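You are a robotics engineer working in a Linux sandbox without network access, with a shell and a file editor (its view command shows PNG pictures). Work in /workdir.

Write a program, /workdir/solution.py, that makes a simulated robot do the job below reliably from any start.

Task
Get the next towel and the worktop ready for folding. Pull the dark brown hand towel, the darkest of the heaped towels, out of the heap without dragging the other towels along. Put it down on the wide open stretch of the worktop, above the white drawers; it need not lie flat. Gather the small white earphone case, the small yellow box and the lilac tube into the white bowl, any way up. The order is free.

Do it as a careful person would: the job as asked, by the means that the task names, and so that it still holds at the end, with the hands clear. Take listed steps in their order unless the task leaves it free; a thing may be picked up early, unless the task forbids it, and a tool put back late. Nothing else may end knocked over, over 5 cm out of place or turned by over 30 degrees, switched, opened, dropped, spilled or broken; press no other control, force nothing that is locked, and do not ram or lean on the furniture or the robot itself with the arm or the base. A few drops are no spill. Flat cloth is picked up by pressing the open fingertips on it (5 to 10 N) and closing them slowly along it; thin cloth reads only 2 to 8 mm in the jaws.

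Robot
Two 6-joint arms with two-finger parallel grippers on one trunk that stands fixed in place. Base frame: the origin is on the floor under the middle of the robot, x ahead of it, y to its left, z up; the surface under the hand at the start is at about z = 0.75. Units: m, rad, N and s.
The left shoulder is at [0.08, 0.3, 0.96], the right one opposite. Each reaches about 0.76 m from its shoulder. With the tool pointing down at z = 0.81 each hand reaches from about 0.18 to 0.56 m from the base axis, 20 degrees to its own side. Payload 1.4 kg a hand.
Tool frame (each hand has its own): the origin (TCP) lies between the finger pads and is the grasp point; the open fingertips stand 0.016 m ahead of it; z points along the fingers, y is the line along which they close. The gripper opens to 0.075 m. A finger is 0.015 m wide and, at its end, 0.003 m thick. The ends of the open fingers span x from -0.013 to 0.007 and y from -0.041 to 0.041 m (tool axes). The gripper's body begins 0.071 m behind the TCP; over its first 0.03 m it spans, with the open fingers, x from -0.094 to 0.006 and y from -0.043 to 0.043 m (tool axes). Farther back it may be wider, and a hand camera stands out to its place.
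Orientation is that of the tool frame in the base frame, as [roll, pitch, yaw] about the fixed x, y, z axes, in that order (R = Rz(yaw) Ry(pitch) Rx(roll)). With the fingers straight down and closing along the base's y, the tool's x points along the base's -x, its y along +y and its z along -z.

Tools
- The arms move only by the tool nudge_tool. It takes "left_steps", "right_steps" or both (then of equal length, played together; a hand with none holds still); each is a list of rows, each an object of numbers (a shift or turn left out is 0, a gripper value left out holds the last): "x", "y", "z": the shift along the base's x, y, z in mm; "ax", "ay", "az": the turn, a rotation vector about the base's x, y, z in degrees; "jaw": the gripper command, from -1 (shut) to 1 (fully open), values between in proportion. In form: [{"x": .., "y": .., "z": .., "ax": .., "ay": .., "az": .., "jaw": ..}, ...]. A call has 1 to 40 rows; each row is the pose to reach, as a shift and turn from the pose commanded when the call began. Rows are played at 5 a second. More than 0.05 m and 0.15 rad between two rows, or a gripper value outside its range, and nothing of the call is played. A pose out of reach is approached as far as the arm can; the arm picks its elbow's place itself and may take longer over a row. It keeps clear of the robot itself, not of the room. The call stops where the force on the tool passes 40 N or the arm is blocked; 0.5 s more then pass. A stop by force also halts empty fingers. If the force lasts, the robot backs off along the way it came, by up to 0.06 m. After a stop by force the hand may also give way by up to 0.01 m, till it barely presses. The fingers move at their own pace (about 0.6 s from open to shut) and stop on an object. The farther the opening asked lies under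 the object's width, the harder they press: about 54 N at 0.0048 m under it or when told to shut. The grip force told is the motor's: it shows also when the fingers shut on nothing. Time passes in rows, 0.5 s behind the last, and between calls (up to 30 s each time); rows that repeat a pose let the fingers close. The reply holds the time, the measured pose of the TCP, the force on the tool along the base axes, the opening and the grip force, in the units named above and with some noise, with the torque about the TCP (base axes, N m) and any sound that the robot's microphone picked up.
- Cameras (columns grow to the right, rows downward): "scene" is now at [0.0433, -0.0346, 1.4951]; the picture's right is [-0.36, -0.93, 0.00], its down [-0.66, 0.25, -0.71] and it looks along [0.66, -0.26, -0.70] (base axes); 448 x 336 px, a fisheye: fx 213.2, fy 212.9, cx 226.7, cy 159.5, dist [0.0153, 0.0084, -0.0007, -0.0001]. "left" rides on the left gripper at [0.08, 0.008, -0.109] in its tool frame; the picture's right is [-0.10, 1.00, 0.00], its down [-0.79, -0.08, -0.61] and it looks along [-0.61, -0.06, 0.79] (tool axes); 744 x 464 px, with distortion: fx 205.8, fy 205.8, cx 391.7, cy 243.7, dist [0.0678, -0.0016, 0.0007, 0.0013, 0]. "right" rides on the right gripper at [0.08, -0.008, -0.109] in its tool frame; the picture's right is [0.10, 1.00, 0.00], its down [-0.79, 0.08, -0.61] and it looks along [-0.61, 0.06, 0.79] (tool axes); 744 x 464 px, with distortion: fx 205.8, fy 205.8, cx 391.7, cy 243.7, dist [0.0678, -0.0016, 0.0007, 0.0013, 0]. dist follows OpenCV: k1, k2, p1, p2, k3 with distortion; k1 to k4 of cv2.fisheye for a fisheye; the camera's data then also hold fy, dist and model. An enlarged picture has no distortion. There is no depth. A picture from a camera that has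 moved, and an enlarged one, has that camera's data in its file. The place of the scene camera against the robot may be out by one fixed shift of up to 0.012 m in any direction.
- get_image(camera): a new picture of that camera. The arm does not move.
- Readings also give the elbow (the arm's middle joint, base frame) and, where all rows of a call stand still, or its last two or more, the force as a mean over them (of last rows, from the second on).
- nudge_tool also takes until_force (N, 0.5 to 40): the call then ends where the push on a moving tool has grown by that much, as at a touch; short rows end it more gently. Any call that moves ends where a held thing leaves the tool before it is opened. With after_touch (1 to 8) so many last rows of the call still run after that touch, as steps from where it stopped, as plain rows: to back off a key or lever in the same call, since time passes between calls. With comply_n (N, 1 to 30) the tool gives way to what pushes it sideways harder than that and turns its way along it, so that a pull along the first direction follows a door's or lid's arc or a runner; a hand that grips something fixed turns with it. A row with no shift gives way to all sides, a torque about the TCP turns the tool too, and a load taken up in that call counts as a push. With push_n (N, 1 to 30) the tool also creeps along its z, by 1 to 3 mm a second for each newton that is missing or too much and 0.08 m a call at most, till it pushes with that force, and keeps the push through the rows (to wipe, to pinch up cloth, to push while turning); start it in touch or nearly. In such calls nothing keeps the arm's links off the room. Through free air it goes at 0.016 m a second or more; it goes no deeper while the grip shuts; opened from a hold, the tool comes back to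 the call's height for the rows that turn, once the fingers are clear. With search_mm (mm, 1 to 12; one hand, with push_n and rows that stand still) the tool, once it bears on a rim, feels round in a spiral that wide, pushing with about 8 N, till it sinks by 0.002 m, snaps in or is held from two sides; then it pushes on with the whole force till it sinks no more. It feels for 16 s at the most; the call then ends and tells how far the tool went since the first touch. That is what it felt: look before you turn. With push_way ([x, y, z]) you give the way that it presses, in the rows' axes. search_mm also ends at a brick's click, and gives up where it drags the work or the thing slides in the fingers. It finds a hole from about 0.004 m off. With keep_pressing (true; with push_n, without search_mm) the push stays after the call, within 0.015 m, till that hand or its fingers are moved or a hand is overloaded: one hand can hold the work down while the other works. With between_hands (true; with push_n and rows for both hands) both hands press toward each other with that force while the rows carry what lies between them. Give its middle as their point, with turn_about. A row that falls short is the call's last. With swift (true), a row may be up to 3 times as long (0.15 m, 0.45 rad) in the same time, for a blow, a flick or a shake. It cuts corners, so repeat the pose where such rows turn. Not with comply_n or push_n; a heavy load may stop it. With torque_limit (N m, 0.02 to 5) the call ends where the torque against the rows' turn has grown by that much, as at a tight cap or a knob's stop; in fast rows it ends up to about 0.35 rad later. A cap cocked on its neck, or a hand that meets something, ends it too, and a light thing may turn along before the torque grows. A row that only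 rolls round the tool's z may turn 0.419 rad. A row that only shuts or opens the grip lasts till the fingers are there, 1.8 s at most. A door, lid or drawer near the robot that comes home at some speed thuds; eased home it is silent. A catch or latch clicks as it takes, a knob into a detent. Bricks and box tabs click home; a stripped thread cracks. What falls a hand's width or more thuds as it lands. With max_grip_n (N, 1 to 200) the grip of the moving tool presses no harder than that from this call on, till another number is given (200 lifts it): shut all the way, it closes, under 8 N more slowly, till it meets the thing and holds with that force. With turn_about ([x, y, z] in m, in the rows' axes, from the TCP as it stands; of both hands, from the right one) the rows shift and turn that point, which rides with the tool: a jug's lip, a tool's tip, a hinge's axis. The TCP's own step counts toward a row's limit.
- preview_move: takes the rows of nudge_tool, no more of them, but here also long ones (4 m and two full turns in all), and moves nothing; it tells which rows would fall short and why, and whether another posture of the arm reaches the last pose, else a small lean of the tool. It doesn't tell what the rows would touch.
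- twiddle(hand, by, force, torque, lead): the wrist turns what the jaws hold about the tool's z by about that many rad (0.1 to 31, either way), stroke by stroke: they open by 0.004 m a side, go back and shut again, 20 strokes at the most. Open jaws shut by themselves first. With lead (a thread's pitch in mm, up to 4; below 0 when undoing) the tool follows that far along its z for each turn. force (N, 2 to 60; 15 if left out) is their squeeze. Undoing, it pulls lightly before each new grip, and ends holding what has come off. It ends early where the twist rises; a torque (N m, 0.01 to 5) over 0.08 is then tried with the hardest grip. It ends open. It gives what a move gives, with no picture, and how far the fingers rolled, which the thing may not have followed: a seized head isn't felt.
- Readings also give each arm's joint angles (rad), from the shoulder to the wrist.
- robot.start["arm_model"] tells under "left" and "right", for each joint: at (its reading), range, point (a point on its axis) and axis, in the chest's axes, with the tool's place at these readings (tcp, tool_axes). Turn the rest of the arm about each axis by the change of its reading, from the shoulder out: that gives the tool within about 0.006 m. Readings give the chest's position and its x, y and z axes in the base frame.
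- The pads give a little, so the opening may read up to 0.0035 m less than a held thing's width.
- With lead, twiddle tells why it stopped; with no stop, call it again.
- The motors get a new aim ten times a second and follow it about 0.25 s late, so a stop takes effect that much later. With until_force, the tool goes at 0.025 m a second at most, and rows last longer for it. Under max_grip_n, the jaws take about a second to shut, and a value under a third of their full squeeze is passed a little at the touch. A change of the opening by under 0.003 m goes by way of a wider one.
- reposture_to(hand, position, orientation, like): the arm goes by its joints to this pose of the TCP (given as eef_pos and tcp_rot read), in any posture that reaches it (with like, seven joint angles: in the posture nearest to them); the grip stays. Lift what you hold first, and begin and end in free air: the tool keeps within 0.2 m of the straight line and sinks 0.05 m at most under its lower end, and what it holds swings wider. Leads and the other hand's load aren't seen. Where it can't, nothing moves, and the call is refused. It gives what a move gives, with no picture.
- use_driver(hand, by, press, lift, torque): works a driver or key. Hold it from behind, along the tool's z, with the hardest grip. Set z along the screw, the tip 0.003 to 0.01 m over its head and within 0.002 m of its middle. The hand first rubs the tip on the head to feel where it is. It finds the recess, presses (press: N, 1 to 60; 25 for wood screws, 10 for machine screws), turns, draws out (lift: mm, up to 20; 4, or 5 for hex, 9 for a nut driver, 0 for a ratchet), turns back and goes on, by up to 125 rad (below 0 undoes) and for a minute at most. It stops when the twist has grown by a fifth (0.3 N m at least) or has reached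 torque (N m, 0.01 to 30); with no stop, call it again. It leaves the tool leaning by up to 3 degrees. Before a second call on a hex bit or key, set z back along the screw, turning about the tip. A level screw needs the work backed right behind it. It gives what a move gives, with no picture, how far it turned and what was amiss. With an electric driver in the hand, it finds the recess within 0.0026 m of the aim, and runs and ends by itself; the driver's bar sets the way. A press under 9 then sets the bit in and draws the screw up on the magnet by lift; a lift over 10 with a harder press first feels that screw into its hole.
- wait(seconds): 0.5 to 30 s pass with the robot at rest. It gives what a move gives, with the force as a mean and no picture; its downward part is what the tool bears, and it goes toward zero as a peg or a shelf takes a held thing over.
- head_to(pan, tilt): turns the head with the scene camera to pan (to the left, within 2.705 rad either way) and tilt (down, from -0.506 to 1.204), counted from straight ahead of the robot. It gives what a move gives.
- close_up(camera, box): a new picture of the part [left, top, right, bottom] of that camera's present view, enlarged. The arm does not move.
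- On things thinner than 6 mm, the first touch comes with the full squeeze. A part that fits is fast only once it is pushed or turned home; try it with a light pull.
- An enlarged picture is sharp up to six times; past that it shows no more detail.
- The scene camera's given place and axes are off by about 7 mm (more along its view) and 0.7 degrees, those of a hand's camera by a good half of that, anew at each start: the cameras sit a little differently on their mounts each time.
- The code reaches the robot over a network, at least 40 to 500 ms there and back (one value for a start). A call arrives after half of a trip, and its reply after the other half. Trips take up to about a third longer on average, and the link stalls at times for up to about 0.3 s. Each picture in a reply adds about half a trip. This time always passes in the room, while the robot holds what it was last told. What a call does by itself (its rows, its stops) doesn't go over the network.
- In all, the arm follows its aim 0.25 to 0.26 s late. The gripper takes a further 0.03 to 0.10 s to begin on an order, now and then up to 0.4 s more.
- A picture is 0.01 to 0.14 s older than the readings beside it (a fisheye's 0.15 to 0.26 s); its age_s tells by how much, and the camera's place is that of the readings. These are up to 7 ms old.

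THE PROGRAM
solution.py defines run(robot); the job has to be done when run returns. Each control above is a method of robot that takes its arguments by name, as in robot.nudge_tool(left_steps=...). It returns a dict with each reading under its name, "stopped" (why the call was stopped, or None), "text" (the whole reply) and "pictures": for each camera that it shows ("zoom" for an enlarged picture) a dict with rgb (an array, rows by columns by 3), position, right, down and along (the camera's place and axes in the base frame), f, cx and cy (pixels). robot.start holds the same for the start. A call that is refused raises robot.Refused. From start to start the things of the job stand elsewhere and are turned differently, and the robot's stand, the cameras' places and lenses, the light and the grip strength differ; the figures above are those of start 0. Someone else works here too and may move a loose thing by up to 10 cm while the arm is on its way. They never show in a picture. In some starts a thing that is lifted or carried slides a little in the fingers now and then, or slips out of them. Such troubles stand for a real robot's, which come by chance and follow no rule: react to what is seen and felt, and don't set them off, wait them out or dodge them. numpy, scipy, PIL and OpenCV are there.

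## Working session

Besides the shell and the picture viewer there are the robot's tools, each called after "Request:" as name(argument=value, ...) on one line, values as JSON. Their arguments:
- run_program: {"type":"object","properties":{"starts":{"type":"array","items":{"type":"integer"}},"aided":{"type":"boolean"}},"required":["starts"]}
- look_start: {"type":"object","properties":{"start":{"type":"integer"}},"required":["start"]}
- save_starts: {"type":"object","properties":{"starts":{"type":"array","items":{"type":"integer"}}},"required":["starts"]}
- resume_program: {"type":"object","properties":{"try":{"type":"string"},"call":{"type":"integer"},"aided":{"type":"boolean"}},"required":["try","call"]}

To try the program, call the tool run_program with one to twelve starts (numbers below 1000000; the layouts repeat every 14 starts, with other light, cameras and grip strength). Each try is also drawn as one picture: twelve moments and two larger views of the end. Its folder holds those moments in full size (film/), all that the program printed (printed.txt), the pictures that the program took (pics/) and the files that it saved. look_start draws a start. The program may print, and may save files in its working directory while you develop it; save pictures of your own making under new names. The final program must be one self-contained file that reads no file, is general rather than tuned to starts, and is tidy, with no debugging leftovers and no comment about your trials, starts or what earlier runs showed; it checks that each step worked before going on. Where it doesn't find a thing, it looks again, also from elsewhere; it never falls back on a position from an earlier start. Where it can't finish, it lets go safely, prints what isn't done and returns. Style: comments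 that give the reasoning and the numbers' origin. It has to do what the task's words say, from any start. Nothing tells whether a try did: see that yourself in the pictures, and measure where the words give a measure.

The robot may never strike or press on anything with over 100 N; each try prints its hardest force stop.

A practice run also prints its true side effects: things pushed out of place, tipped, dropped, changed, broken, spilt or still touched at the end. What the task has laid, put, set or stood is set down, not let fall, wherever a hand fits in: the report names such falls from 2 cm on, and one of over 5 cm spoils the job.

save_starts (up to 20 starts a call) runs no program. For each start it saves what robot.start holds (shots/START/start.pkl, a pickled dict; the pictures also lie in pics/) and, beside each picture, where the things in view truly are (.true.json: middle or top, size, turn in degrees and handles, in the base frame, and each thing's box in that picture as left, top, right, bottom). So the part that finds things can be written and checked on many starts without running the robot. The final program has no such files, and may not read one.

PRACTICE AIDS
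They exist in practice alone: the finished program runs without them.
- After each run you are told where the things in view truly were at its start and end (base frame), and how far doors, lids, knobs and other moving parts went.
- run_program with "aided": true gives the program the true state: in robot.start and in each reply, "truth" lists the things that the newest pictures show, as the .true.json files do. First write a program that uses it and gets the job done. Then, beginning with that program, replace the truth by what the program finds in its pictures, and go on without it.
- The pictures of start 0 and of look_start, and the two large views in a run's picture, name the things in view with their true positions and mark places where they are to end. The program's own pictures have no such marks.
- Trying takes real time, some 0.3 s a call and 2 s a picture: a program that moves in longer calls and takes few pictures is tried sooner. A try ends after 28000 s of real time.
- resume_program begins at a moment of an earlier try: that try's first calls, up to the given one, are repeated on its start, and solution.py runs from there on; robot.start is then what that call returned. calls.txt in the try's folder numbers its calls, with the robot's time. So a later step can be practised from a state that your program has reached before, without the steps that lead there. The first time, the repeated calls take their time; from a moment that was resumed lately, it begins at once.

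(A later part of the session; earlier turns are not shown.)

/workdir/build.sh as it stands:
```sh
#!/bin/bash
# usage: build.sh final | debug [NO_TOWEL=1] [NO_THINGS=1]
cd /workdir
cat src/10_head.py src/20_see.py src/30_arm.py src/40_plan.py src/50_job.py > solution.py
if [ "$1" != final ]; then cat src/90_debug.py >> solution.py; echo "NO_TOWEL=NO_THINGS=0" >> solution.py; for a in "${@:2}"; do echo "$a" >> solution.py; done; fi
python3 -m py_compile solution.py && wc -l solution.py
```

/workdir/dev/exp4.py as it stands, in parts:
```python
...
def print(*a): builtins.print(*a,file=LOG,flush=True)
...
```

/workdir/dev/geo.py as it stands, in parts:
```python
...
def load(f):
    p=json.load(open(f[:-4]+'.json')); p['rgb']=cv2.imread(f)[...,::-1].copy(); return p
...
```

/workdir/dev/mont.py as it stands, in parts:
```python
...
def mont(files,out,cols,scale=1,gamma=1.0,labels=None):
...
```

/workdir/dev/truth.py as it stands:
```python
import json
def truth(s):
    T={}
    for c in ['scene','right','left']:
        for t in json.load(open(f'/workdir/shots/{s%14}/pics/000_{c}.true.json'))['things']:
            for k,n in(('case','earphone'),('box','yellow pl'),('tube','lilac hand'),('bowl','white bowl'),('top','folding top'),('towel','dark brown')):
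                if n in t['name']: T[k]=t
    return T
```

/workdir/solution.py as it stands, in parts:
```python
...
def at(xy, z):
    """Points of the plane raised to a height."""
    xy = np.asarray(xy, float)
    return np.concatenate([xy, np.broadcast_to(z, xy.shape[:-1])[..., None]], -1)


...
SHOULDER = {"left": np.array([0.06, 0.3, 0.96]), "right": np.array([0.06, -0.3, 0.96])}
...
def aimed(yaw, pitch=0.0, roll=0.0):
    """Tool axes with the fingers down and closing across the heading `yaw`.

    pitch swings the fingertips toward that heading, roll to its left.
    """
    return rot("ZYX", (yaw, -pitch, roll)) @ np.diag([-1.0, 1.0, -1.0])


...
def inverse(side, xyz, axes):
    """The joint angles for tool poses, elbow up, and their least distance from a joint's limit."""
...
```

```bash
cd /workdir && for s in 0 3 6 10 11; do echo == $s; sed -n '/find_hem/,$p' runs/010_start$s/log.txt | grep -v "TRUTH \(slate\|dark mauve\|mauve\)" | cut -c1-150 ; done
```

```text
== 0
[ 104.8 r  170] find_hem pic [ 0.402 -0.375] 0.400 -> ([ 0.418 -0.622], 2.154, 3.466)
[ 106.6 r  172] #57 head_to {'pan': -0.3, 'tilt': 0.9}
[ 106.6 r  173] #58 get_image {'camera': 'scene'}
[ 106.6 r  173] choose_spot  right -> [ 0.56 -0.34]
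[ 108.2 r  175] #59 right 1 rows at [ 0.039 -0.601  1.018] w 0.075 g 0.0 F [-0.2, -3.4, 1.9]  
[ 111.2 r  178] #60 right 11 rows at [ 0.421 -0.618  0.921] w 0.075 g 0.1 F [1.5, -1.5, 0.9]  
[ 111.2 r  180] #61 get_image {'camera': 'right'}
[ 111.2 r  180] find_hem pic [ 0.418 -0.622] 0.080 -> ([ 0.419 -0.602], 2.177, 3.528)
[ 112.6 r  182] #62 right 2 rows at [ 0.418 -0.606  0.838] w 0.075 g 0.0 F [9.3, -5.9, -0.1]  
[ 112.6 r  184] #63 get_image {'camera': 'right'}
[ 112.6 r  184] find_hem pic [ 0.419 -0.602] 0.050 -> ([ 0.421 -0.601], 2.187, 3.381)
[ 115.0 r  199] #64 right 7 rows at [ 0.425 -0.603  0.779] w 0.075 g 0.0 F [-2.5, 1.1, 6.1]  
[ 118.0 r  279] #65 right 6 rows at [ 0.415 -0.613  0.781] w 0.0103 g 50.1 F [-5.5, 2.6, 7.4]  
[ 118.0 r  279]       TRUTH dark brown hand towel [0.383, -0.734, 0.763] yaw None tilt None
[ 122.7 r  473] #66 right 20 rows at [ 0.422 -0.602  1.18 ] w 0.0096 g 46.6 F [5.5, -4.2, 4.2]  
[ 122.7 r  473]       TRUTH dark brown hand towel [0.454, -0.637, 1.038] yaw None tilt None
[ 124.4 r  499] #67 right 5 rows at [ 0.423 -0.6    1.291] w 0.0095 g 46.9 F [-1.6, 0.8, -6.0]  
[ 124.4 r  499]       TRUTH dark brown hand towel [0.454, -0.641, 1.165] yaw None tilt None
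[ 127.3 r  519] #68 right 10 rows at [ 0.53  -0.343  1.295] w 0.0094 g 44.8 F [4.7, -2.0, 5.3]  
[ 127.3 r  519]       TRUTH dark brown hand towel [0.569, -0.365, 1.171] yaw None tilt None
[ 132.0 r  553] #69 right 20 rows at [ 0.52  -0.339  0.836] w 0.0094 g 45.0 F [9.0, -1.2, 0.1]  
[ 132.0 r  553]       TRUTH dark brown hand towel [0.589, -0.356, 0.788] yaw None tilt None
[ 133.1 r  565] #70 right 2 rows at [ 0.504 -0.337  0.808] w 0.0094 g 45.5 F [5.2, -1.2, 5.6]  
[ 133.1 r  565]       TRUTH dark brown hand towel [0.582, -0.356, 0.784] yaw None tilt None
[ 134.7 r  580] #71 right 1 rows at [ 0.493 -0.335  0.802] w 0.0496 g 0.0 F [1.8, 0.2, 2.1]  
[ 136.6 r  597] #72 right 6 rows at [ 0.419 -0.33   0.948] w 0.0496 g 0.0 F [-1.1, 0.5, -3.0]  
[ 136.6 r  597]       TRUTH dark brown hand towel [0.579, -0.356, 0.786] yaw None tilt None
[ 140.1 r  632] #73 right 14 rows at [ 0.041 -0.597  1.02 ] w 0.0496 g 0.0 F [-0.8, 0.4, -2.2]  
[ 141.4 r  643] #74 head_to {'pan': np.float64(-0.5456550545269917), 'tilt': 0.85}
[ 141.4 r  644] #75 close_up {'camera': 'scene', 'box': [117, 50, 337, 270]}
[ 141.4 r  644] towel_lies_at  [ 0.56 -0.34] -> True
== 3
[ 125.1 r  209] find_hem pic [ 0.402 -0.375] 0.400 -> ([ 0.338 -0.597], 2.154, 3.524)
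[ 127.2 r  211] #66 head_to {'pan': -0.3, 'tilt': 0.9}
[ 127.2 r  213] #67 get_image {'camera': 'scene'}
[ 127.2 r  213] choose_spot  right -> [ 0.615 -0.315]
[ 128.8 r  214] #68 right 1 rows at [ 0.034 -0.603  1.011] w 0.0748 g 0.0 F [0.0, -1.4, 1.5]  
[ 131.4 r  217] #69 right 9 rows at [ 0.333 -0.595  0.911] w 0.0748 g 0.0 F [-5.8, 4.2, -1.8]  
[ 131.4 r  219] #70 get_image {'camera': 'right'}
[ 131.4 r  219] find_hem pic [ 0.338 -0.597] 0.080 -> ([ 0.355 -0.606], 2.104, 3.437)
[ 133.1 r  221] #71 right 2 rows at [ 0.354 -0.608  0.846] w 0.0748 g 0.0 F [-6.1, 4.5, -0.1]  
[ 133.1 r  223] #72 get_image {'camera': 'right'}
[ 133.1 r  223] find_hem pic [ 0.355 -0.606] 0.050 -> ([ 0.353 -0.605], 2.128, 3.532)
[ 136.0 r  234] #73 right 8 rows at [ 0.357 -0.611  0.775] w 0.0748 g 0.1 F [-1.8, 2.4, 8.3]  
[ 139.7 r  335] #74 right 6 rows at [ 0.347 -0.621  0.778] w 0.0105 g 49.2 F [-2.6, 1.6, 9.1]  
[ 139.7 r  335]       TRUTH dark brown hand towel [0.312, -0.734, 0.763] yaw None tilt None
[ 144.5 r  516] #75 right 20 rows at [ 0.356 -0.611  1.177] w 0.0099 g 45.6 F [2.0, -3.5, 1.9]  
[ 144.5 r  516]       TRUTH dark brown hand towel [0.379, -0.637, 1.033] yaw None tilt None
[ 146.7 r  551] #76 right 5 rows at [ 0.357 -0.609  1.291] w 0.0099 g 45.4 F [2.1, -4.1, 4.8]  
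[ 146.7 r  551]       TRUTH dark brown hand towel [0.384, -0.644, 1.158] yaw None tilt None
[ 149.7 r  572] #77 right 11 rows at [ 0.481 -0.318  1.295] w 0.0095 g 43.7 F [1.3, -1.4, 0.9]  
[ 149.7 r  572]       TRUTH dark brown hand towel [0.52, -0.327, 1.165] yaw None tilt None
[ 154.5 r  606] #78 right 20 rows at [ 0.599 -0.321  0.884] w 0.0095 g 43.4 F [4.1, 0.8, 0.8]  
[ 154.5 r  606]       TRUTH dark brown hand towel [0.655, -0.336, 0.793] yaw None tilt None
[ 156.2 r  620] #79 right 4 rows at [ 0.557 -0.321  0.801] w 0.0095 g 42.9 F [1.3, 0.0, 2.9]  
[ 156.2 r  620]       TRUTH dark brown hand towel [0.639, -0.335, 0.777] yaw None tilt None
[ 157.5 r  629] #80 right 1 rows at [ 0.548 -0.319  0.797] w 0.0496 g 0.1 F [0.3, -0.1, 2.3]  
[ 159.5 r  640] #81 right 6 rows at [ 0.478 -0.317  0.941] w 0.0496 g 0.0 F [7.0, -0.3, -0.8]  
[ 163.5 r  645] #82 right 16 rows at [ 0.04  -0.601  1.018] w 0.0496 g 0.0 F [-0.2, -4.2, 1.7]  
[ 165.0 r  647] #83 head_to {'pan': np.float64(-0.47335604183491503), 'tilt': 0.85}
[ 165.0 r  648] #84 close_up {'camera': 'scene', 'box': [117, 50, 337, 270]}
[ 165.0 r  648] towel_lies_at  [ 0.615 -0.315] -> True
== 6
[ 141.2 r  244] find_hem pic [ 0.402 -0.375] 0.400 -> ([ 0.315 -0.638], 2.154, 3.442)
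[ 142.8 r  246] #77 head_to {'pan': -0.3, 'tilt': 0.9}
[ 142.8 r  248] #78 get_image {'camera': 'scene'}
[ 142.8 r  248] choose_spot  right -> [ 0.6  -0.32]
[ 144.1 r  249] #79 right 1 rows at [ 0.033 -0.604  1.021] w 0.0749 g 0.0 F [0.4, -4.2, 1.8]  
[ 146.3 r  253] #80 right 8 rows at [ 0.313 -0.638  0.919] w 0.0749 g 0.1 F [0.9, -2.0, 0.5]  
[ 146.3 r  255] #81 get_image {'camera': 'right'}
[ 146.3 r  255] find_hem pic [ 0.315 -0.638] 0.080 -> ([ 0.31 -0.63], 2.233, 3.507)
[ 147.5 r  256] #82 right 2 rows at [ 0.311 -0.633  0.851] w 0.0749 g 0.1 F [1.1, -2.0, 1.9]  
[ 147.5 r  258] #83 get_image {'camera': 'right'}
[ 147.5 r  258] find_hem pic [ 0.31 -0.63] 0.050 -> ([ 0.312 -0.63 ], 2.230, 3.459)
[ 149.8 r  275] #84 right 8 rows at [ 0.311 -0.634  0.773] w 0.0749 g 0.1 F [-3.2, 5.9, 10.1]  
[ 154.8 r  413] #85 right 6 rows at [ 0.301 -0.645  0.778] w 0.0106 g 52.4 F [-2.0, 1.0, 11.9]  
[ 159.5 r  613] #86 right 20 rows at [ 0.311 -0.63   1.177] w 0.0103 g 51.6 F [0.8, -0.4, -1.3]  
[ 159.5 r  613]       TRUTH dark brown hand towel [0.331, -0.673, 1.038] yaw None tilt None
[ 161.1 r  625] #87 right 5 rows at [ 0.31  -0.628  1.287] w 0.0103 g 51.7 F [2.8, -2.8, 5.5]  
[ 161.1 r  625]       TRUTH dark brown hand towel [0.331, -0.672, 1.163] yaw None tilt None
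[ 164.3 r  647] #88 right 13 rows at [ 0.472 -0.323  1.294] w 0.0099 g 51.3 F [-5.2, -0.6, -12.3]  
[ 164.3 r  647]       TRUTH dark brown hand towel [0.511, -0.327, 1.171] yaw None tilt None
[ 168.9 r  680] #89 right 20 rows at [ 0.579 -0.321  0.878] w 0.0099 g 50.5 F [4.5, 0.0, 1.7]  
[ 168.9 r  680]       TRUTH dark brown hand towel [0.652, -0.334, 0.798] yaw None tilt None
[ 170.2 r  692] #90 right 4 rows at [ 0.537 -0.318  0.798] w 0.0099 g 50.5 F [7.8, 0.0, 3.5]  
[ 170.2 r  692]       TRUTH dark brown hand towel [0.638, -0.332, 0.784] yaw None tilt None
[ 171.2 r  698] #91 right 1 rows at [ 0.522 -0.318  0.792] w 0.0498 g 0.0 F [0.0, 0.1, 1.2]  
[ 173.0 r  703] #92 right 6 rows at [ 0.456 -0.315  0.937] w 0.0498 g 0.1 F [3.5, -0.6, -1.2]  
[ 176.7 r  707] #93 right 15 rows at [ 0.036 -0.598  1.01 ] w 0.0498 g 0.0 F [0.5, 3.5, -4.7]  
[ 177.9 r  708] #94 head_to {'pan': np.float64(-0.48995732625372834), 'tilt': 0.85}
[ 177.9 r  709] #95 close_up {'camera': 'scene', 'box': [117, 50, 337, 270]}
[ 177.9 r  709] towel_lies_at  [ 0.6  -0.32] -> True
== 10
[  92.0 r  161] find_hem pic [ 0.402 -0.375] 0.400 -> ([ 0.351 -0.672], 2.154, 3.414)
[  93.6 r  163] #56 head_to {'pan': -0.3, 'tilt': 0.9}
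[  93.6 r  164] #57 get_image {'camera': 'scene'}
[  93.6 r  164] choose_spot  right -> [ 0.57 -0.41]
[  94.7 r  166] #58 right 1 rows at [ 0.035 -0.601  1.014] w 0.0749 g 0.0 F [-0.4, -1.4, 0.4]  
[  97.1 r  169] #59 right 9 rows at [ 0.347 -0.674  0.912] w 0.0749 g 0.1 F [-7.9, 8.3, -3.1]  
[  97.1 r  170] #60 get_image {'camera': 'right'}
[  97.1 r  170] find_hem pic [ 0.351 -0.672] 0.080 -> ([ 0.346 -0.674], 2.242, 3.485)
[  98.3 r  171] #61 right 2 rows at [ 0.348 -0.675  0.846] w 0.0749 g 0.1 F [4.9, -5.5, 1.3]  
[  98.3 r  173] #62 get_image {'camera': 'right'}
[  98.3 r  173] find_hem pic [ 0.346 -0.674] 0.050 -> ([ 0.349 -0.672], 2.239, 3.454)
[ 100.8 r  185] #63 right 8 rows at [ 0.352 -0.676  0.777] w 0.0749 g 0.1 F [0.2, 0.9, 6.8]  
[ 104.4 r  305] #64 right 6 rows at [ 0.342 -0.687  0.782] w 0.0104 g 48.3 F [0.5, -1.5, 9.7]  
[ 109.3 r  505] #65 right 20 rows at [ 0.351 -0.676  1.175] w 0.0096 g 45.0 F [7.0, -6.1, 7.0]  
[ 109.3 r  505]       TRUTH dark brown hand towel [0.374, -0.713, 1.03] yaw None tilt None
[ 110.9 r  516] #66 right 5 rows at [ 0.352 -0.674  1.287] w 0.0096 g 45.0 F [0.0, -0.7, -3.4]  
[ 110.9 r  516]       TRUTH dark brown hand towel [0.378, -0.72, 1.155] yaw None tilt None
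[ 113.7 r  533] #67 right 11 rows at [ 0.522 -0.404  1.294] w 0.0096 g 43.5 F [3.5, -1.6, 2.6]  
[ 113.7 r  533]       TRUTH dark brown hand towel [0.56, -0.426, 1.166] yaw None tilt None
[ 118.3 r  570] #68 right 20 rows at [ 0.544 -0.405  0.845] w 0.0094 g 44.6 F [6.8, -0.8, -1.2]  
[ 118.3 r  570]       TRUTH dark brown hand towel [0.605, -0.438, 0.783] yaw None tilt None
[ 119.5 r  580] #69 right 3 rows at [ 0.522 -0.4    0.808] w 0.0094 g 43.9 F [7.7, -2.8, 4.1]  
[ 119.5 r  580]       TRUTH dark brown hand towel [0.6, -0.435, 0.778] yaw None tilt None
[ 120.5 r  587] #70 right 1 rows at [ 0.511 -0.398  0.804] w 0.0494 g 0.1 F [0.0, -0.3, 3.6]  
[ 122.2 r  597] #71 right 6 rows at [ 0.437 -0.382  0.943] w 0.0494 g 0.1 F [0.0, 0.7, -3.0]  
[ 122.2 r  597]       TRUTH dark brown hand towel [0.601, -0.432, 0.778] yaw None tilt None
[ 125.6 r  601] #72 right 13 rows at [ 0.04  -0.599  1.015] w 0.0494 g 0.1 F [0.9, -5.4, 1.2]  
[ 127.0 r  603] #73 head_to {'pan': np.float64(-0.6235607321590254), 'tilt': 0.85}
[ 127.0 r  605] #74 close_up {'camera': 'scene', 'box': [117, 50, 337, 270]}
[ 127.0 r  605] towel_lies_at  [ 0.57 -0.41] -> True
== 11
[  98.0 r  164] find_hem pic [ 0.402 -0.375] 0.400 -> ([ 0.304 -0.632], 2.174, 3.487)
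[  99.8 r  166] #56 head_to {'pan': -0.3, 'tilt': 0.9}
[  99.8 r  168] #57 get_image {'camera': 'scene'}
[  99.8 r  168] choose_spot  right -> [ 0.585 -0.38 ]
[ 101.3 r  169] #58 right 1 rows at [ 0.037 -0.597  1.015] w 0.0749 g 0.1 F [0.6, -1.6, 1.0]  
[ 103.6 r  172] #59 right 8 rows at [ 0.304 -0.629  0.916] w 0.0749 g 0.1 F [2.4, -3.4, 1.5]  
[ 103.6 r  174] #60 get_image {'camera': 'right'}
[ 103.6 r  174] find_hem pic [ 0.304 -0.632] 0.080 -> ([ 0.314 -0.642], 2.181, 3.468)
[ 105.0 r  175] #61 right 2 rows at [ 0.317 -0.642  0.849] w 0.0749 g 0.1 F [0.0, -1.1, 1.5]  
[ 105.0 r  177] #62 get_image {'camera': 'right'}
[ 105.0 r  177] find_hem pic [ 0.314 -0.642] 0.050 -> ([ 0.315 -0.643], 2.195, 3.436)
[ 107.5 r  188] #63 right 8 rows at [ 0.317 -0.646  0.775] w 0.0749 g 0.1 F [-1.3, 1.6, 9.8]  
[ 111.3 r  287] #64 right 6 rows at [ 0.306 -0.657  0.779] w 0.0112 g 58.5 F [-1.2, -0.5, 11.2]  
[ 116.2 r  489] #65 right 20 rows at [ 0.313 -0.645  1.173] w 0.0101 g 50.7 F [2.5, -3.9, 0.3]  
[ 116.2 r  489]       TRUTH dark brown hand towel [0.339, -0.68, 1.031] yaw None tilt None
[ 117.8 r  505] #66 right 5 rows at [ 0.314 -0.645  1.29 ] w 0.0101 g 50.8 F [-1.7, 4.5, -7.1]  
[ 117.8 r  505]       TRUTH dark brown hand towel [0.343, -0.687, 1.16] yaw None tilt None
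[ 120.9 r  528] #67 right 12 rows at [ 0.482 -0.368  1.29 ] w 0.0098 g 49.8 F [-2.4, -1.6, -4.7]  
[ 120.9 r  528]       TRUTH dark brown hand towel [0.523, -0.385, 1.161] yaw None tilt None
[ 125.6 r  558] #68 right 20 rows at [ 0.569 -0.378  0.883] w 0.0098 g 49.5 F [10.3, -1.1, 1.4]  
[ 125.6 r  558]       TRUTH dark brown hand towel [0.632, -0.399, 0.8] yaw None tilt None
[ 127.1 r  570] #69 right 4 rows at [ 0.522 -0.372  0.799] w 0.0098 g 49.5 F [7.1, -1.1, 1.9]  
[ 127.1 r  570]       TRUTH dark brown hand towel [0.609, -0.399, 0.785] yaw None tilt None
[ 128.1 r  576] #70 right 1 rows at [ 0.516 -0.37   0.795] w 0.0497 g 0.1 F [3.0, -0.5, 0.2]  
[ 128.1 r  576]       TRUTH dark brown hand towel [0.608, -0.402, 0.784] yaw None tilt None
[ 130.0 r  586] #71 right 6 rows at [ 0.446 -0.36   0.94 ] w 0.0497 g 0.1 F [0.3, 0.0, -2.0]  
[ 133.5 r  590] #72 right 14 rows at [ 0.037 -0.6    1.014] w 0.0497 g 0.0 F [1.4, -3.4, -0.2]  
[ 134.8 r  592] #73 head_to {'pan': np.float64(-0.5760747398309963), 'tilt': 0.85}
[ 134.8 r  594] #74 close_up {'camera': 'scene', 'box': [117, 50, 337, 270]}
[ 134.8 r  594] towel_lies_at  [ 0.585 -0.38 ] -> True
```

```bash
cd /workdir && ls runs/010_start4 runs/010_start4/pics runs/010_start4/film; cat dev/mont.py | head -30
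```

```text
runs/010_start4:
calls.txt
film
film.png
log.txt
pics
printed.txt
solution.py

runs/010_start4/film:
00_0s.png
01_19s.png
02_30s.png
03_48s.png
04_65s.png
05_83s.png
06_96s.png
07_110s.png
08_133s.png
09_157s.png
10_178s.png
11_200s.png

runs/010_start4/pics:
000_left.json
000_left.png
000_right.json
000_right.png
000_scene.json
000_scene.png
005_zoom.json
005_zoom.png
011_left.json
011_left.png
013_left.json
013_left.png
015_left.json
015_left.png
021_left.json
021_left.png
030_left.json
030_left.png
032_left.json
032_left.png
035_left.json
035_left.png
040_left.json
040_left.png
049_left.json
049_left.png
051_left.json
051_left.png
054_left.json
054_left.png
059_left.json
059_left.png
068_zoom.json
068_zoom.png
071_zoom.json
071_zoom.png
073_scene.json
073_scene.png
078_right.json
078_right.png
080_right.json
080_right.png
096_zoom.json
096_zoom.png
098_zoom.json
098_zoom.png
101_right.json
101_right.png
107_zoom.json
107_zoom.png
109_zoom.json
109_zoom.png
112_zoom.json
112_zoom.png
114_zoom.json
114_zoom.png
116_zoom.json
116_zoom.png
120_right.json
120_right.png
125_zoom.json
125_zoom.png
128_zoom.json
128_zoom.png
130_zoom.json
130_zoom.png
132_zoom.json
132_zoom.png
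134_zoom.json
134_zoom.png
138_right.json
138_right.png
144_zoom.json
144_zoom.png
import cv2,sys,numpy as np
def mont(files,out,cols,scale=1,gamma=1.0,labels=None):
    ims=[]
    for i,f in enumerate(files):
        im=cv2.imread(f) if isinstance(f,str) else f
        im=(255*(im/255.)**gamma).astype(np.uint8)
        im=cv2.resize(im,None,fx=scale,fy=scale,interpolation=cv2.INTER_CUBIC if scale>1 else cv2.INTER_AREA)
        cv2.putText(im,str(labels[i] if labels else i),(4,16),0,0.55,(0,255,255),1)
        ims.append(im)
    H=max(i.shape[0] for i in ims);W=max(i.shape[1] for i in ims)
    ims=[np.pad(i,((0,H-i.shape[0]),(0,W-i.shape[1]),(0,0))) for i in ims]
    while len(ims)%cols: ims.append(np.zeros_like(ims[0]))
    cv2.imwrite(out,np.vstack([np.hstack(ims[i:i+cols]) for i in range(0,len(ims),cols)]))
```

```bash
cd /workdir && python3 -c "
import sys; sys.path.insert(0,'dev')
from mont import mont
p='runs/010_start4/'
mont([p+'pics/071_zoom.png',p+'pics/078_right.png',p+'film/07_110s.png',p+'pics/080_right.png'],'view/a.png',2,1,0.7)"
```

```text
(no output)
```

View /workdir/view/a.png

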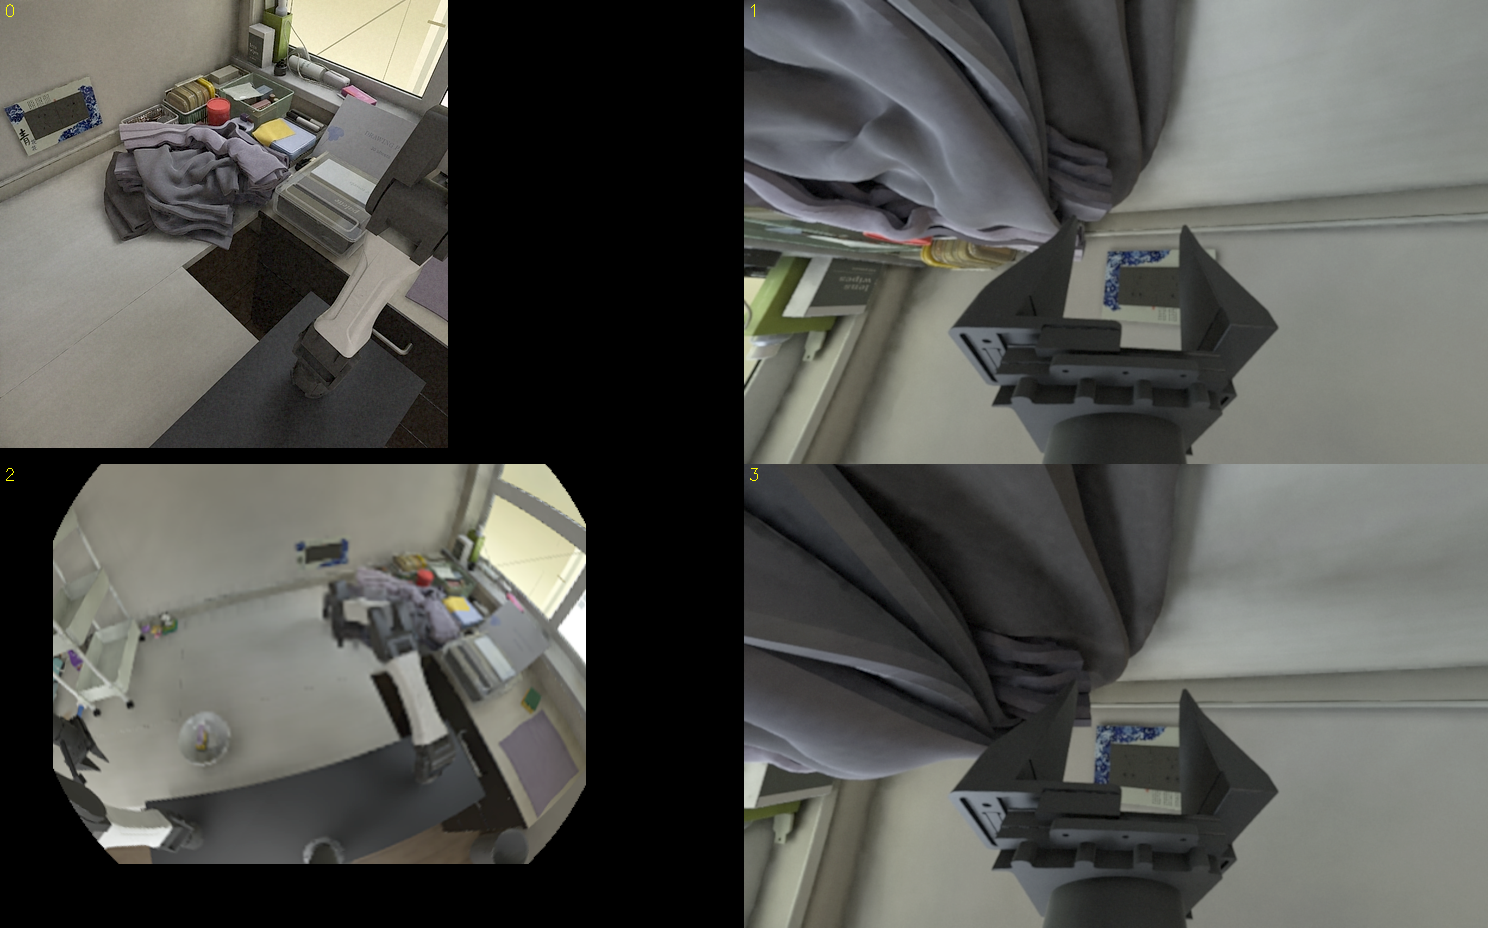

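```bash
cd /workdir && ./build.sh final && python3 -c "
from solution import *
for d in (0.45,0.5,0.55,0.58,0.6,0.62,0.64,0.66,0.68):
    out=[]
    for z in (0.756,0.80,0.846,0.916,1.05,1.17,1.31):
        xyz=at(SHOULDER['right'][:2]+[d,0],z)
        p=np.arange(0,2,0.01); ok=inverse('right',xyz,aimed(0,p))[1]>0.05
        out.append(np.degrees(p[ok.argmax()]).round() if ok.any() else None)
    print(d,out)
"; python3 - <<'E'
import json,glob
for s in range(14):
    t=json.load(open(glob.glob(f'/workdir/shots/{s}/pics/*scene.true.json')[0]))
    t=t if isinstance(t,list) else t.get('things',t)
    print(s,[(x['name'][:10],x.get('centre') or x.get('middle'),x.get('size')) for x in t if 'brown hand' in x['name']])
E
```

```text
1105 solution.py
0.45 [np.float64(0.0), np.float64(0.0), np.float64(0.0), np.float64(2.0), np.float64(21.0), np.float64(43.0), np.float64(73.0)]
0.5 [np.float64(3.0), np.float64(5.0), np.float64(7.0), np.float64(13.0), np.float64(30.0), np.float64(50.0), np.float64(78.0)]
0.55 [np.float64(15.0), np.float64(17.0), np.float64(19.0), np.float64(24.0), np.float64(40.0), np.float64(58.0), np.float64(84.0)]
0.58 [np.float64(22.0), np.float64(23.0), np.float64(26.0), np.float64(30.0), np.float64(45.0), np.float64(63.0), np.float64(89.0)]
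0.6 [np.float64(27.0), np.float64(28.0), np.float64(30.0), np.float64(35.0), np.float64(49.0), np.float64(66.0), np.float64(92.0)]
0.62 [np.float64(32.0), np.float64(33.0), np.float64(35.0), np.float64(40.0), np.float64(53.0), np.float64(70.0), np.float64(96.0)]
0.64 [np.float64(37.0), np.float64(38.0), np.float64(40.0), np.float64(44.0), np.float64(57.0), np.float64(74.0), np.float64(101.0)]
0.66 [np.float64(42.0), np.float64(43.0), np.float64(44.0), np.float64(49.0), np.float64(61.0), np.float64(78.0), np.float64(107.0)]
0.68 [np.float64(48.0), np.float64(48.0), np.float64(50.0), np.float64(53.0), np.float64(66.0), np.float64(83.0), None]
0 [('dark brown', [0.38, -0.735, 0.763], None)]
1 [('dark brown', [0.38, -0.735, 0.763], None)]
2 [('dark brown', [0.274, -0.77, 0.763], None)]
3 [('dark brown', [0.309, -0.735, 0.763], None)]
4 [('dark brown', [0.738, -0.401, 0.763], None)]
5 [('dark brown', [0.274, -0.77, 0.763], None)]
6 [('dark brown', [0.274, -0.77, 0.763], None)]
7 [('dark brown', [0.345, -0.77, 0.763], None)]
8 [('dark brown', [0.309, -0.735, 0.763], None)]
9 [('dark brown', [0.309, -0.735, 0.763], None)]
10 [('dark brown', [0.309, -0.806, 0.763], None)]
11 [('dark brown', [0.274, -0.77, 0.763], None)]
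12 [('dark brown', [0.309, -0.735, 0.763], None)]
13 [('dark brown', [0.274, -0.77, 0.763], None)]
```

```bash
cd /workdir && head -c 2500 runs/008_start10/printed.txt; echo; echo ....; head -c 1200 runs/009_start10/printed.txt; echo; cat dev/fake.py | head -120
```

```text
....

"""No physics: checks row limits, reach and the plans, with perception replaced by the truth."""
import sys,json,pickle,numpy as np
sys.path[:0]=['/workdir','/workdir/dev']
import solution as S
from truth import truth
from geo import load
from scipy.spatial.transform import Rotation as Rot
np.set_printoptions(precision=3,suppress=True)
class Fake:
    class Refused(Exception): pass
    def __init__(s,n,shake=0,seed=0):
        s.start=pickle.load(open(f'/workdir/shots/{n}/start.pkl','rb')); s.st=dict(s.start); T=s.T=truth(n); s.n=n
        r=np.random.default_rng(seed)
        s.things={k:[np.array(T[m]['centre'][:2])+shake*r.uniform(-1,1,2),np.radians(T[m]['yaw']+o)+(shake>0)*r.uniform(0,3)] for k,m,o in((S.CASE,'case',0),(S.BOX,'box',90),(S.TUBE,'tube',90))}
        s.bowl=np.array(T['bowl']['centre'][:2]); s.held=None; s.calls=0; s.low=9
    def nudge_tool(s,**kw):
        s.calls+=1
        for h in('left','right'):
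            rows=kw.get(h+'_steps')
            if not rows: continue
            assert len(rows)<=40
            p0=np.array(s.st[h+'_eef_pos']);R0=Rot.from_euler('xyz',s.st[h+'_tcp_rot']).as_matrix();pp,RR=p0,R0
            s.st=dict(s.st)
            for r in rows:
                p=p0+np.array([r.get(k,0) for k in 'xyz'])/1000;R=Rot.from_rotvec(np.radians([r.get(k,0) for k in('ax','ay','az')])).as_matrix()@R0
                assert np.linalg.norm(p-pp)<=.05 and Rot.from_matrix(R@RR.T).magnitude()<=.15,(p-pp,Rot.from_matrix(R@RR.T).magnitude())
                if S.inverse(h,p,R)[1]<-.03: print('   UNREACHABLE',p,S.inverse(h,p,R))
                pp,RR=p,R
                if 'jaw' in r:
                    assert -1<=r['jaw']<=1; w=(r['jaw']+1)*.0375
                    near=[k for k,v in s.things.items() if np.linalg.norm(v[0]-p[:2])<.02]
                    if w<.01 and near: s.held=near[0]; w=s.held.width; del s.things[s.held]
                    elif w<.01: w=s.held.width if s.held else .012
                    elif w>.03 and s.held and w>s.held.width: s.held=None
                    s.st[h+'_width']=w
            s.st[h+'_eef_pos']=p.tolist(); s.st[h+'_tcp_rot']=Rot.from_matrix(R).as_euler('xyz').tolist(); s.st['time_s']+=len(rows)*.2+.6
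        return s.st
    def __getattr__(s,n): return lambda **k: dict(pictures=dict(zoom=0,scene=0,left=0,right=0))
pr,pg=S.plan_release,S.plan_grasp
def lean(P): return round(np.degrees(np.arccos(np.clip(-P.axes[2,2],-1,1))))
def go(n,shake=0,seed=0,verbose=True):
    f=Fake(n,shake,seed); out={}
    S.find_thing=lambda pic,kind,c,r,bowl=None,inside=False: S.Seen(*f.things[kind],1.) if kind in f.things else None
    S.find_bowl=lambda *a,**k: S.Bowl(f.bowl,.75,1.)
    top=f.T['top']; a0=np.radians(top['yaw']+135); hem=S.turned(np.array([.406,-.601])-[.644,-.276],a0)+top['top'][:2]
    S.find_hem=lambda *a: S.Seen(hem,np.radians(124)+a0,3.5)
    S.Job.choose_spot=lambda self,side: (lambda d,y: S.SHOULDER[side][:2]+min(d,.62)*S.direction(y))(*S.from_shoulder(side,np.array(top['top'][:2])))
    S.Job.towel_lies_at=lambda *a: True
    def g(side,kind,seen,bowl,blocks,present=None):
        r=pg(side,kind,seen,bowl,blocks,present)
        if present is not None and r: out[kind.name]=f"{kind.name[-4:]} {side[0]} z{r.pose.xyz[2]:.3f} {'L' if r.shape!=kind else ''}l{lean(r.pose)} r{np.degrees(np.arcsin(r.pose.axes[2,1])):.0f} o{(r.opening-r.shape.width)*500:.0f}"
        return r
    def p(side,kind,held,bowl,blocks,present=None):
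        r=pr(side,kind,held,bowl,blocks,present)
        if present is not None and r: out[kind.name]+=f" > l{lean(r.pose)} {np.round(S.turned(r.block.xy,-r.block.yaw)*1000)} t{np.degrees(r.block.yaw-S.from_shoulder(side,bowl.xy)[1]):.0f} z{r.pose.xyz[2]:.3f}"
        return r
    S.plan_grasp,S.plan_release=g,p
    S.run(f)
    if verbose: print(n,round(f.st['time_s']),f.calls,' | '.join(out.values()))
if __name__=='__main__':
    if sys.argv[1]=='shake':
        for seed in range(int(sys.argv[2])): go(seed%14,.07,seed)
    else:
        for n in sys.argv[1:]: go(int(n))
```

```bash
cd /workdir && ls runs/008_start10 runs/009_start10; for f in runs/008_start10/*.txt runs/009_start10/*.txt; do echo $f; head -c 900 $f; echo; done; cat dev/exp5.py | head -50
```

```text
runs/008_start10:
calls.txt
film
film.png
pics
prev.txt
printed.txt
solution.py

runs/009_start10:
calls.txt
film
film.png
pics
prev.json
printed.txt
solution.py
runs/008_start10/calls.txt
1 1.8 s nudge_tool
2 3.4 s nudge_tool
3 3.5 s preview_move
4 3.6 s preview_move
5 3.7 s preview_move
6 3.8 s preview_move
7 3.9 s preview_move
8 4.0 s preview_move
9 4.0 s preview_move
10 4.1 s preview_move
11 4.2 s preview_move
12 4.3 s preview_move
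13 4.4 s preview_move
14 4.5 s preview_move
15 4.5 s preview_move
16 4.7 s preview_move
17 4.8 s preview_move
18 4.8 s preview_move
19 4.9 s preview_move
20 5.0 s preview_move
21 5.1 s preview_move
22 5.2 s preview_move
23 5.5 s preview_move
24 5.6 s preview_move
25 5.7 s preview_move
26 5.8 s preview_move
27 5.8 s preview_move
28 5.9 s preview_move
29 6.0 s preview_move
30 6.1 s preview_move
31 6.2 s preview_move
32 6.3 s preview_move
33 6.4 s preview_move
34 6.5 s preview_move
35 6.5 s preview_move
36 6.6 s preview_move
37 6.7 s preview_move
38 6.8 s preview_move
39 6.9 s preview_move
40 7.0 s preview_move
41 7.1 s preview_move
42 7.2 s pr
runs/008_start10/prev.txt
['stopped', 'text', 'right hand would fall short', 'pictures']
{'stopped': None, 'text': "right hand would fall short: row 16, 17, 18, 19, 20, 21, 22, 23, 24 (row 16: the arm would meet the robot's body; short by 0.01 m and 0.0 rad; no clear posture reaches the last pose from here)", 'right hand would fall short': "row 16, 17, 18, 19, 20, 21, 22, 23, 24 (row 16: the arm would meet the robot's body; short by 0.01 m and 0.0 rad; no clear posture reaches the last pose from here)"}
-0.22 0.77 0 0 ik ok to row None | right hand would fall short: row 16, 17, 18, 19, 20, 21, 22, 23, 24 (row 16: the arm would meet the robot's body; short by 0.01 m and 0.0 rad; no clear posture reaches the last pose from here)
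-0.22 0.77 0 -0.4 ik ok to row None | right hand would fall short: row 19, 20, 21, 22, 23, 24 (row 19: the arm would meet the robot's body; short by 0.011 m and 0.0 rad; no clear posture re
runs/008_start10/printed.txt

runs/009_start10/calls.txt
1 1.8 s nudge_tool
2 3.4 s nudge_tool
3 3.5 s preview_move
4 3.6 s preview_move
5 3.7 s preview_move
6 3.8 s preview_move
7 3.9 s preview_move
8 4.0 s preview_move
9 4.1 s preview_move
10 4.2 s preview_move
11 4.2 s preview_move
12 4.3 s preview_move
13 4.4 s preview_move
14 4.5 s preview_move
15 4.6 s preview_move
16 4.7 s preview_move
17 4.8 s preview_move
18 4.9 s preview_move
19 5.0 s preview_move
20 5.1 s preview_move
21 5.2 s preview_move
22 5.5 s preview_move
23 5.6 s preview_move
24 5.7 s preview_move
25 5.8 s preview_move
26 5.8 s preview_move
27 5.9 s preview_move
28 6.0 s preview_move
29 6.1 s preview_move
30 6.2 s preview_move
31 6.3 s preview_move
32 6.4 s preview_move
33 6.5 s preview_move
34 6.6 s preview_move
35 6.7 s preview_move
36 6.8 s preview_move
37 6.9 s preview_move
38 7.0 s preview_move
39 7.1 s preview_move
40 7.2 s preview_move
41 7.3 s preview_move
42 7.4 s pr
runs/009_start10/printed.txt


def run(robot):
    import json,re
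    res=[]; rng=np.random.default_rng(1)
    arms={s:Arm(robot,s) for s in ('right','left')}
    for side,sg in (('right',-1),('left',1)):
        arm=arms[side]; arms['left' if sg<0 else 'right'].park()
        def rows(poses):
            return [dict(zip(("x","y","z","ax","ay","az"),np.r_[1000*(p.xyz-arm.aim.xyz),np.degrees(turn_between(arm.aim.axes,p.axes))].tolist())) for p in poses]
        arm.swing(Pose(np.array([.36,sg*.2,.92]),aimed(-sg*0.2,0.1)))
        n=0
        while n<(450 if sg<0 else 200):
            y=sg*rng.uniform(-.28,.42); z=rng.choice([.767,.767,.822,.887,.95]); yaw=rng.uniform(-2.6,2.6); pitch=rng.uniform(-.8,.55); roll=rng.uniform(-.4,.4)*(rng.random()<.5)
            P=[Pose(np.array([x,y,z]),aimed(yaw,pitch,roll)) for x in np.arange(.34,.11,-.007)]
            ok=[inverse(side,*p)[1]>0.02 for p in P]
            if not ok[0] or sum(ok)<15: continue
            k=ok.index(False) if False in ok else len(ok)
            if k<15: continue
            n+=1
            try: r=robot.preview_move(**{side+'_steps':rows(P[:k])})
            except robot.Refused as e: continue
            res.append(dict(side=side,y=y,z=float(z),yaw=yaw,pitch=pitch,roll=roll,n=k,text=r['text']))
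        json.dump(res,open('prev.json','w'))
```

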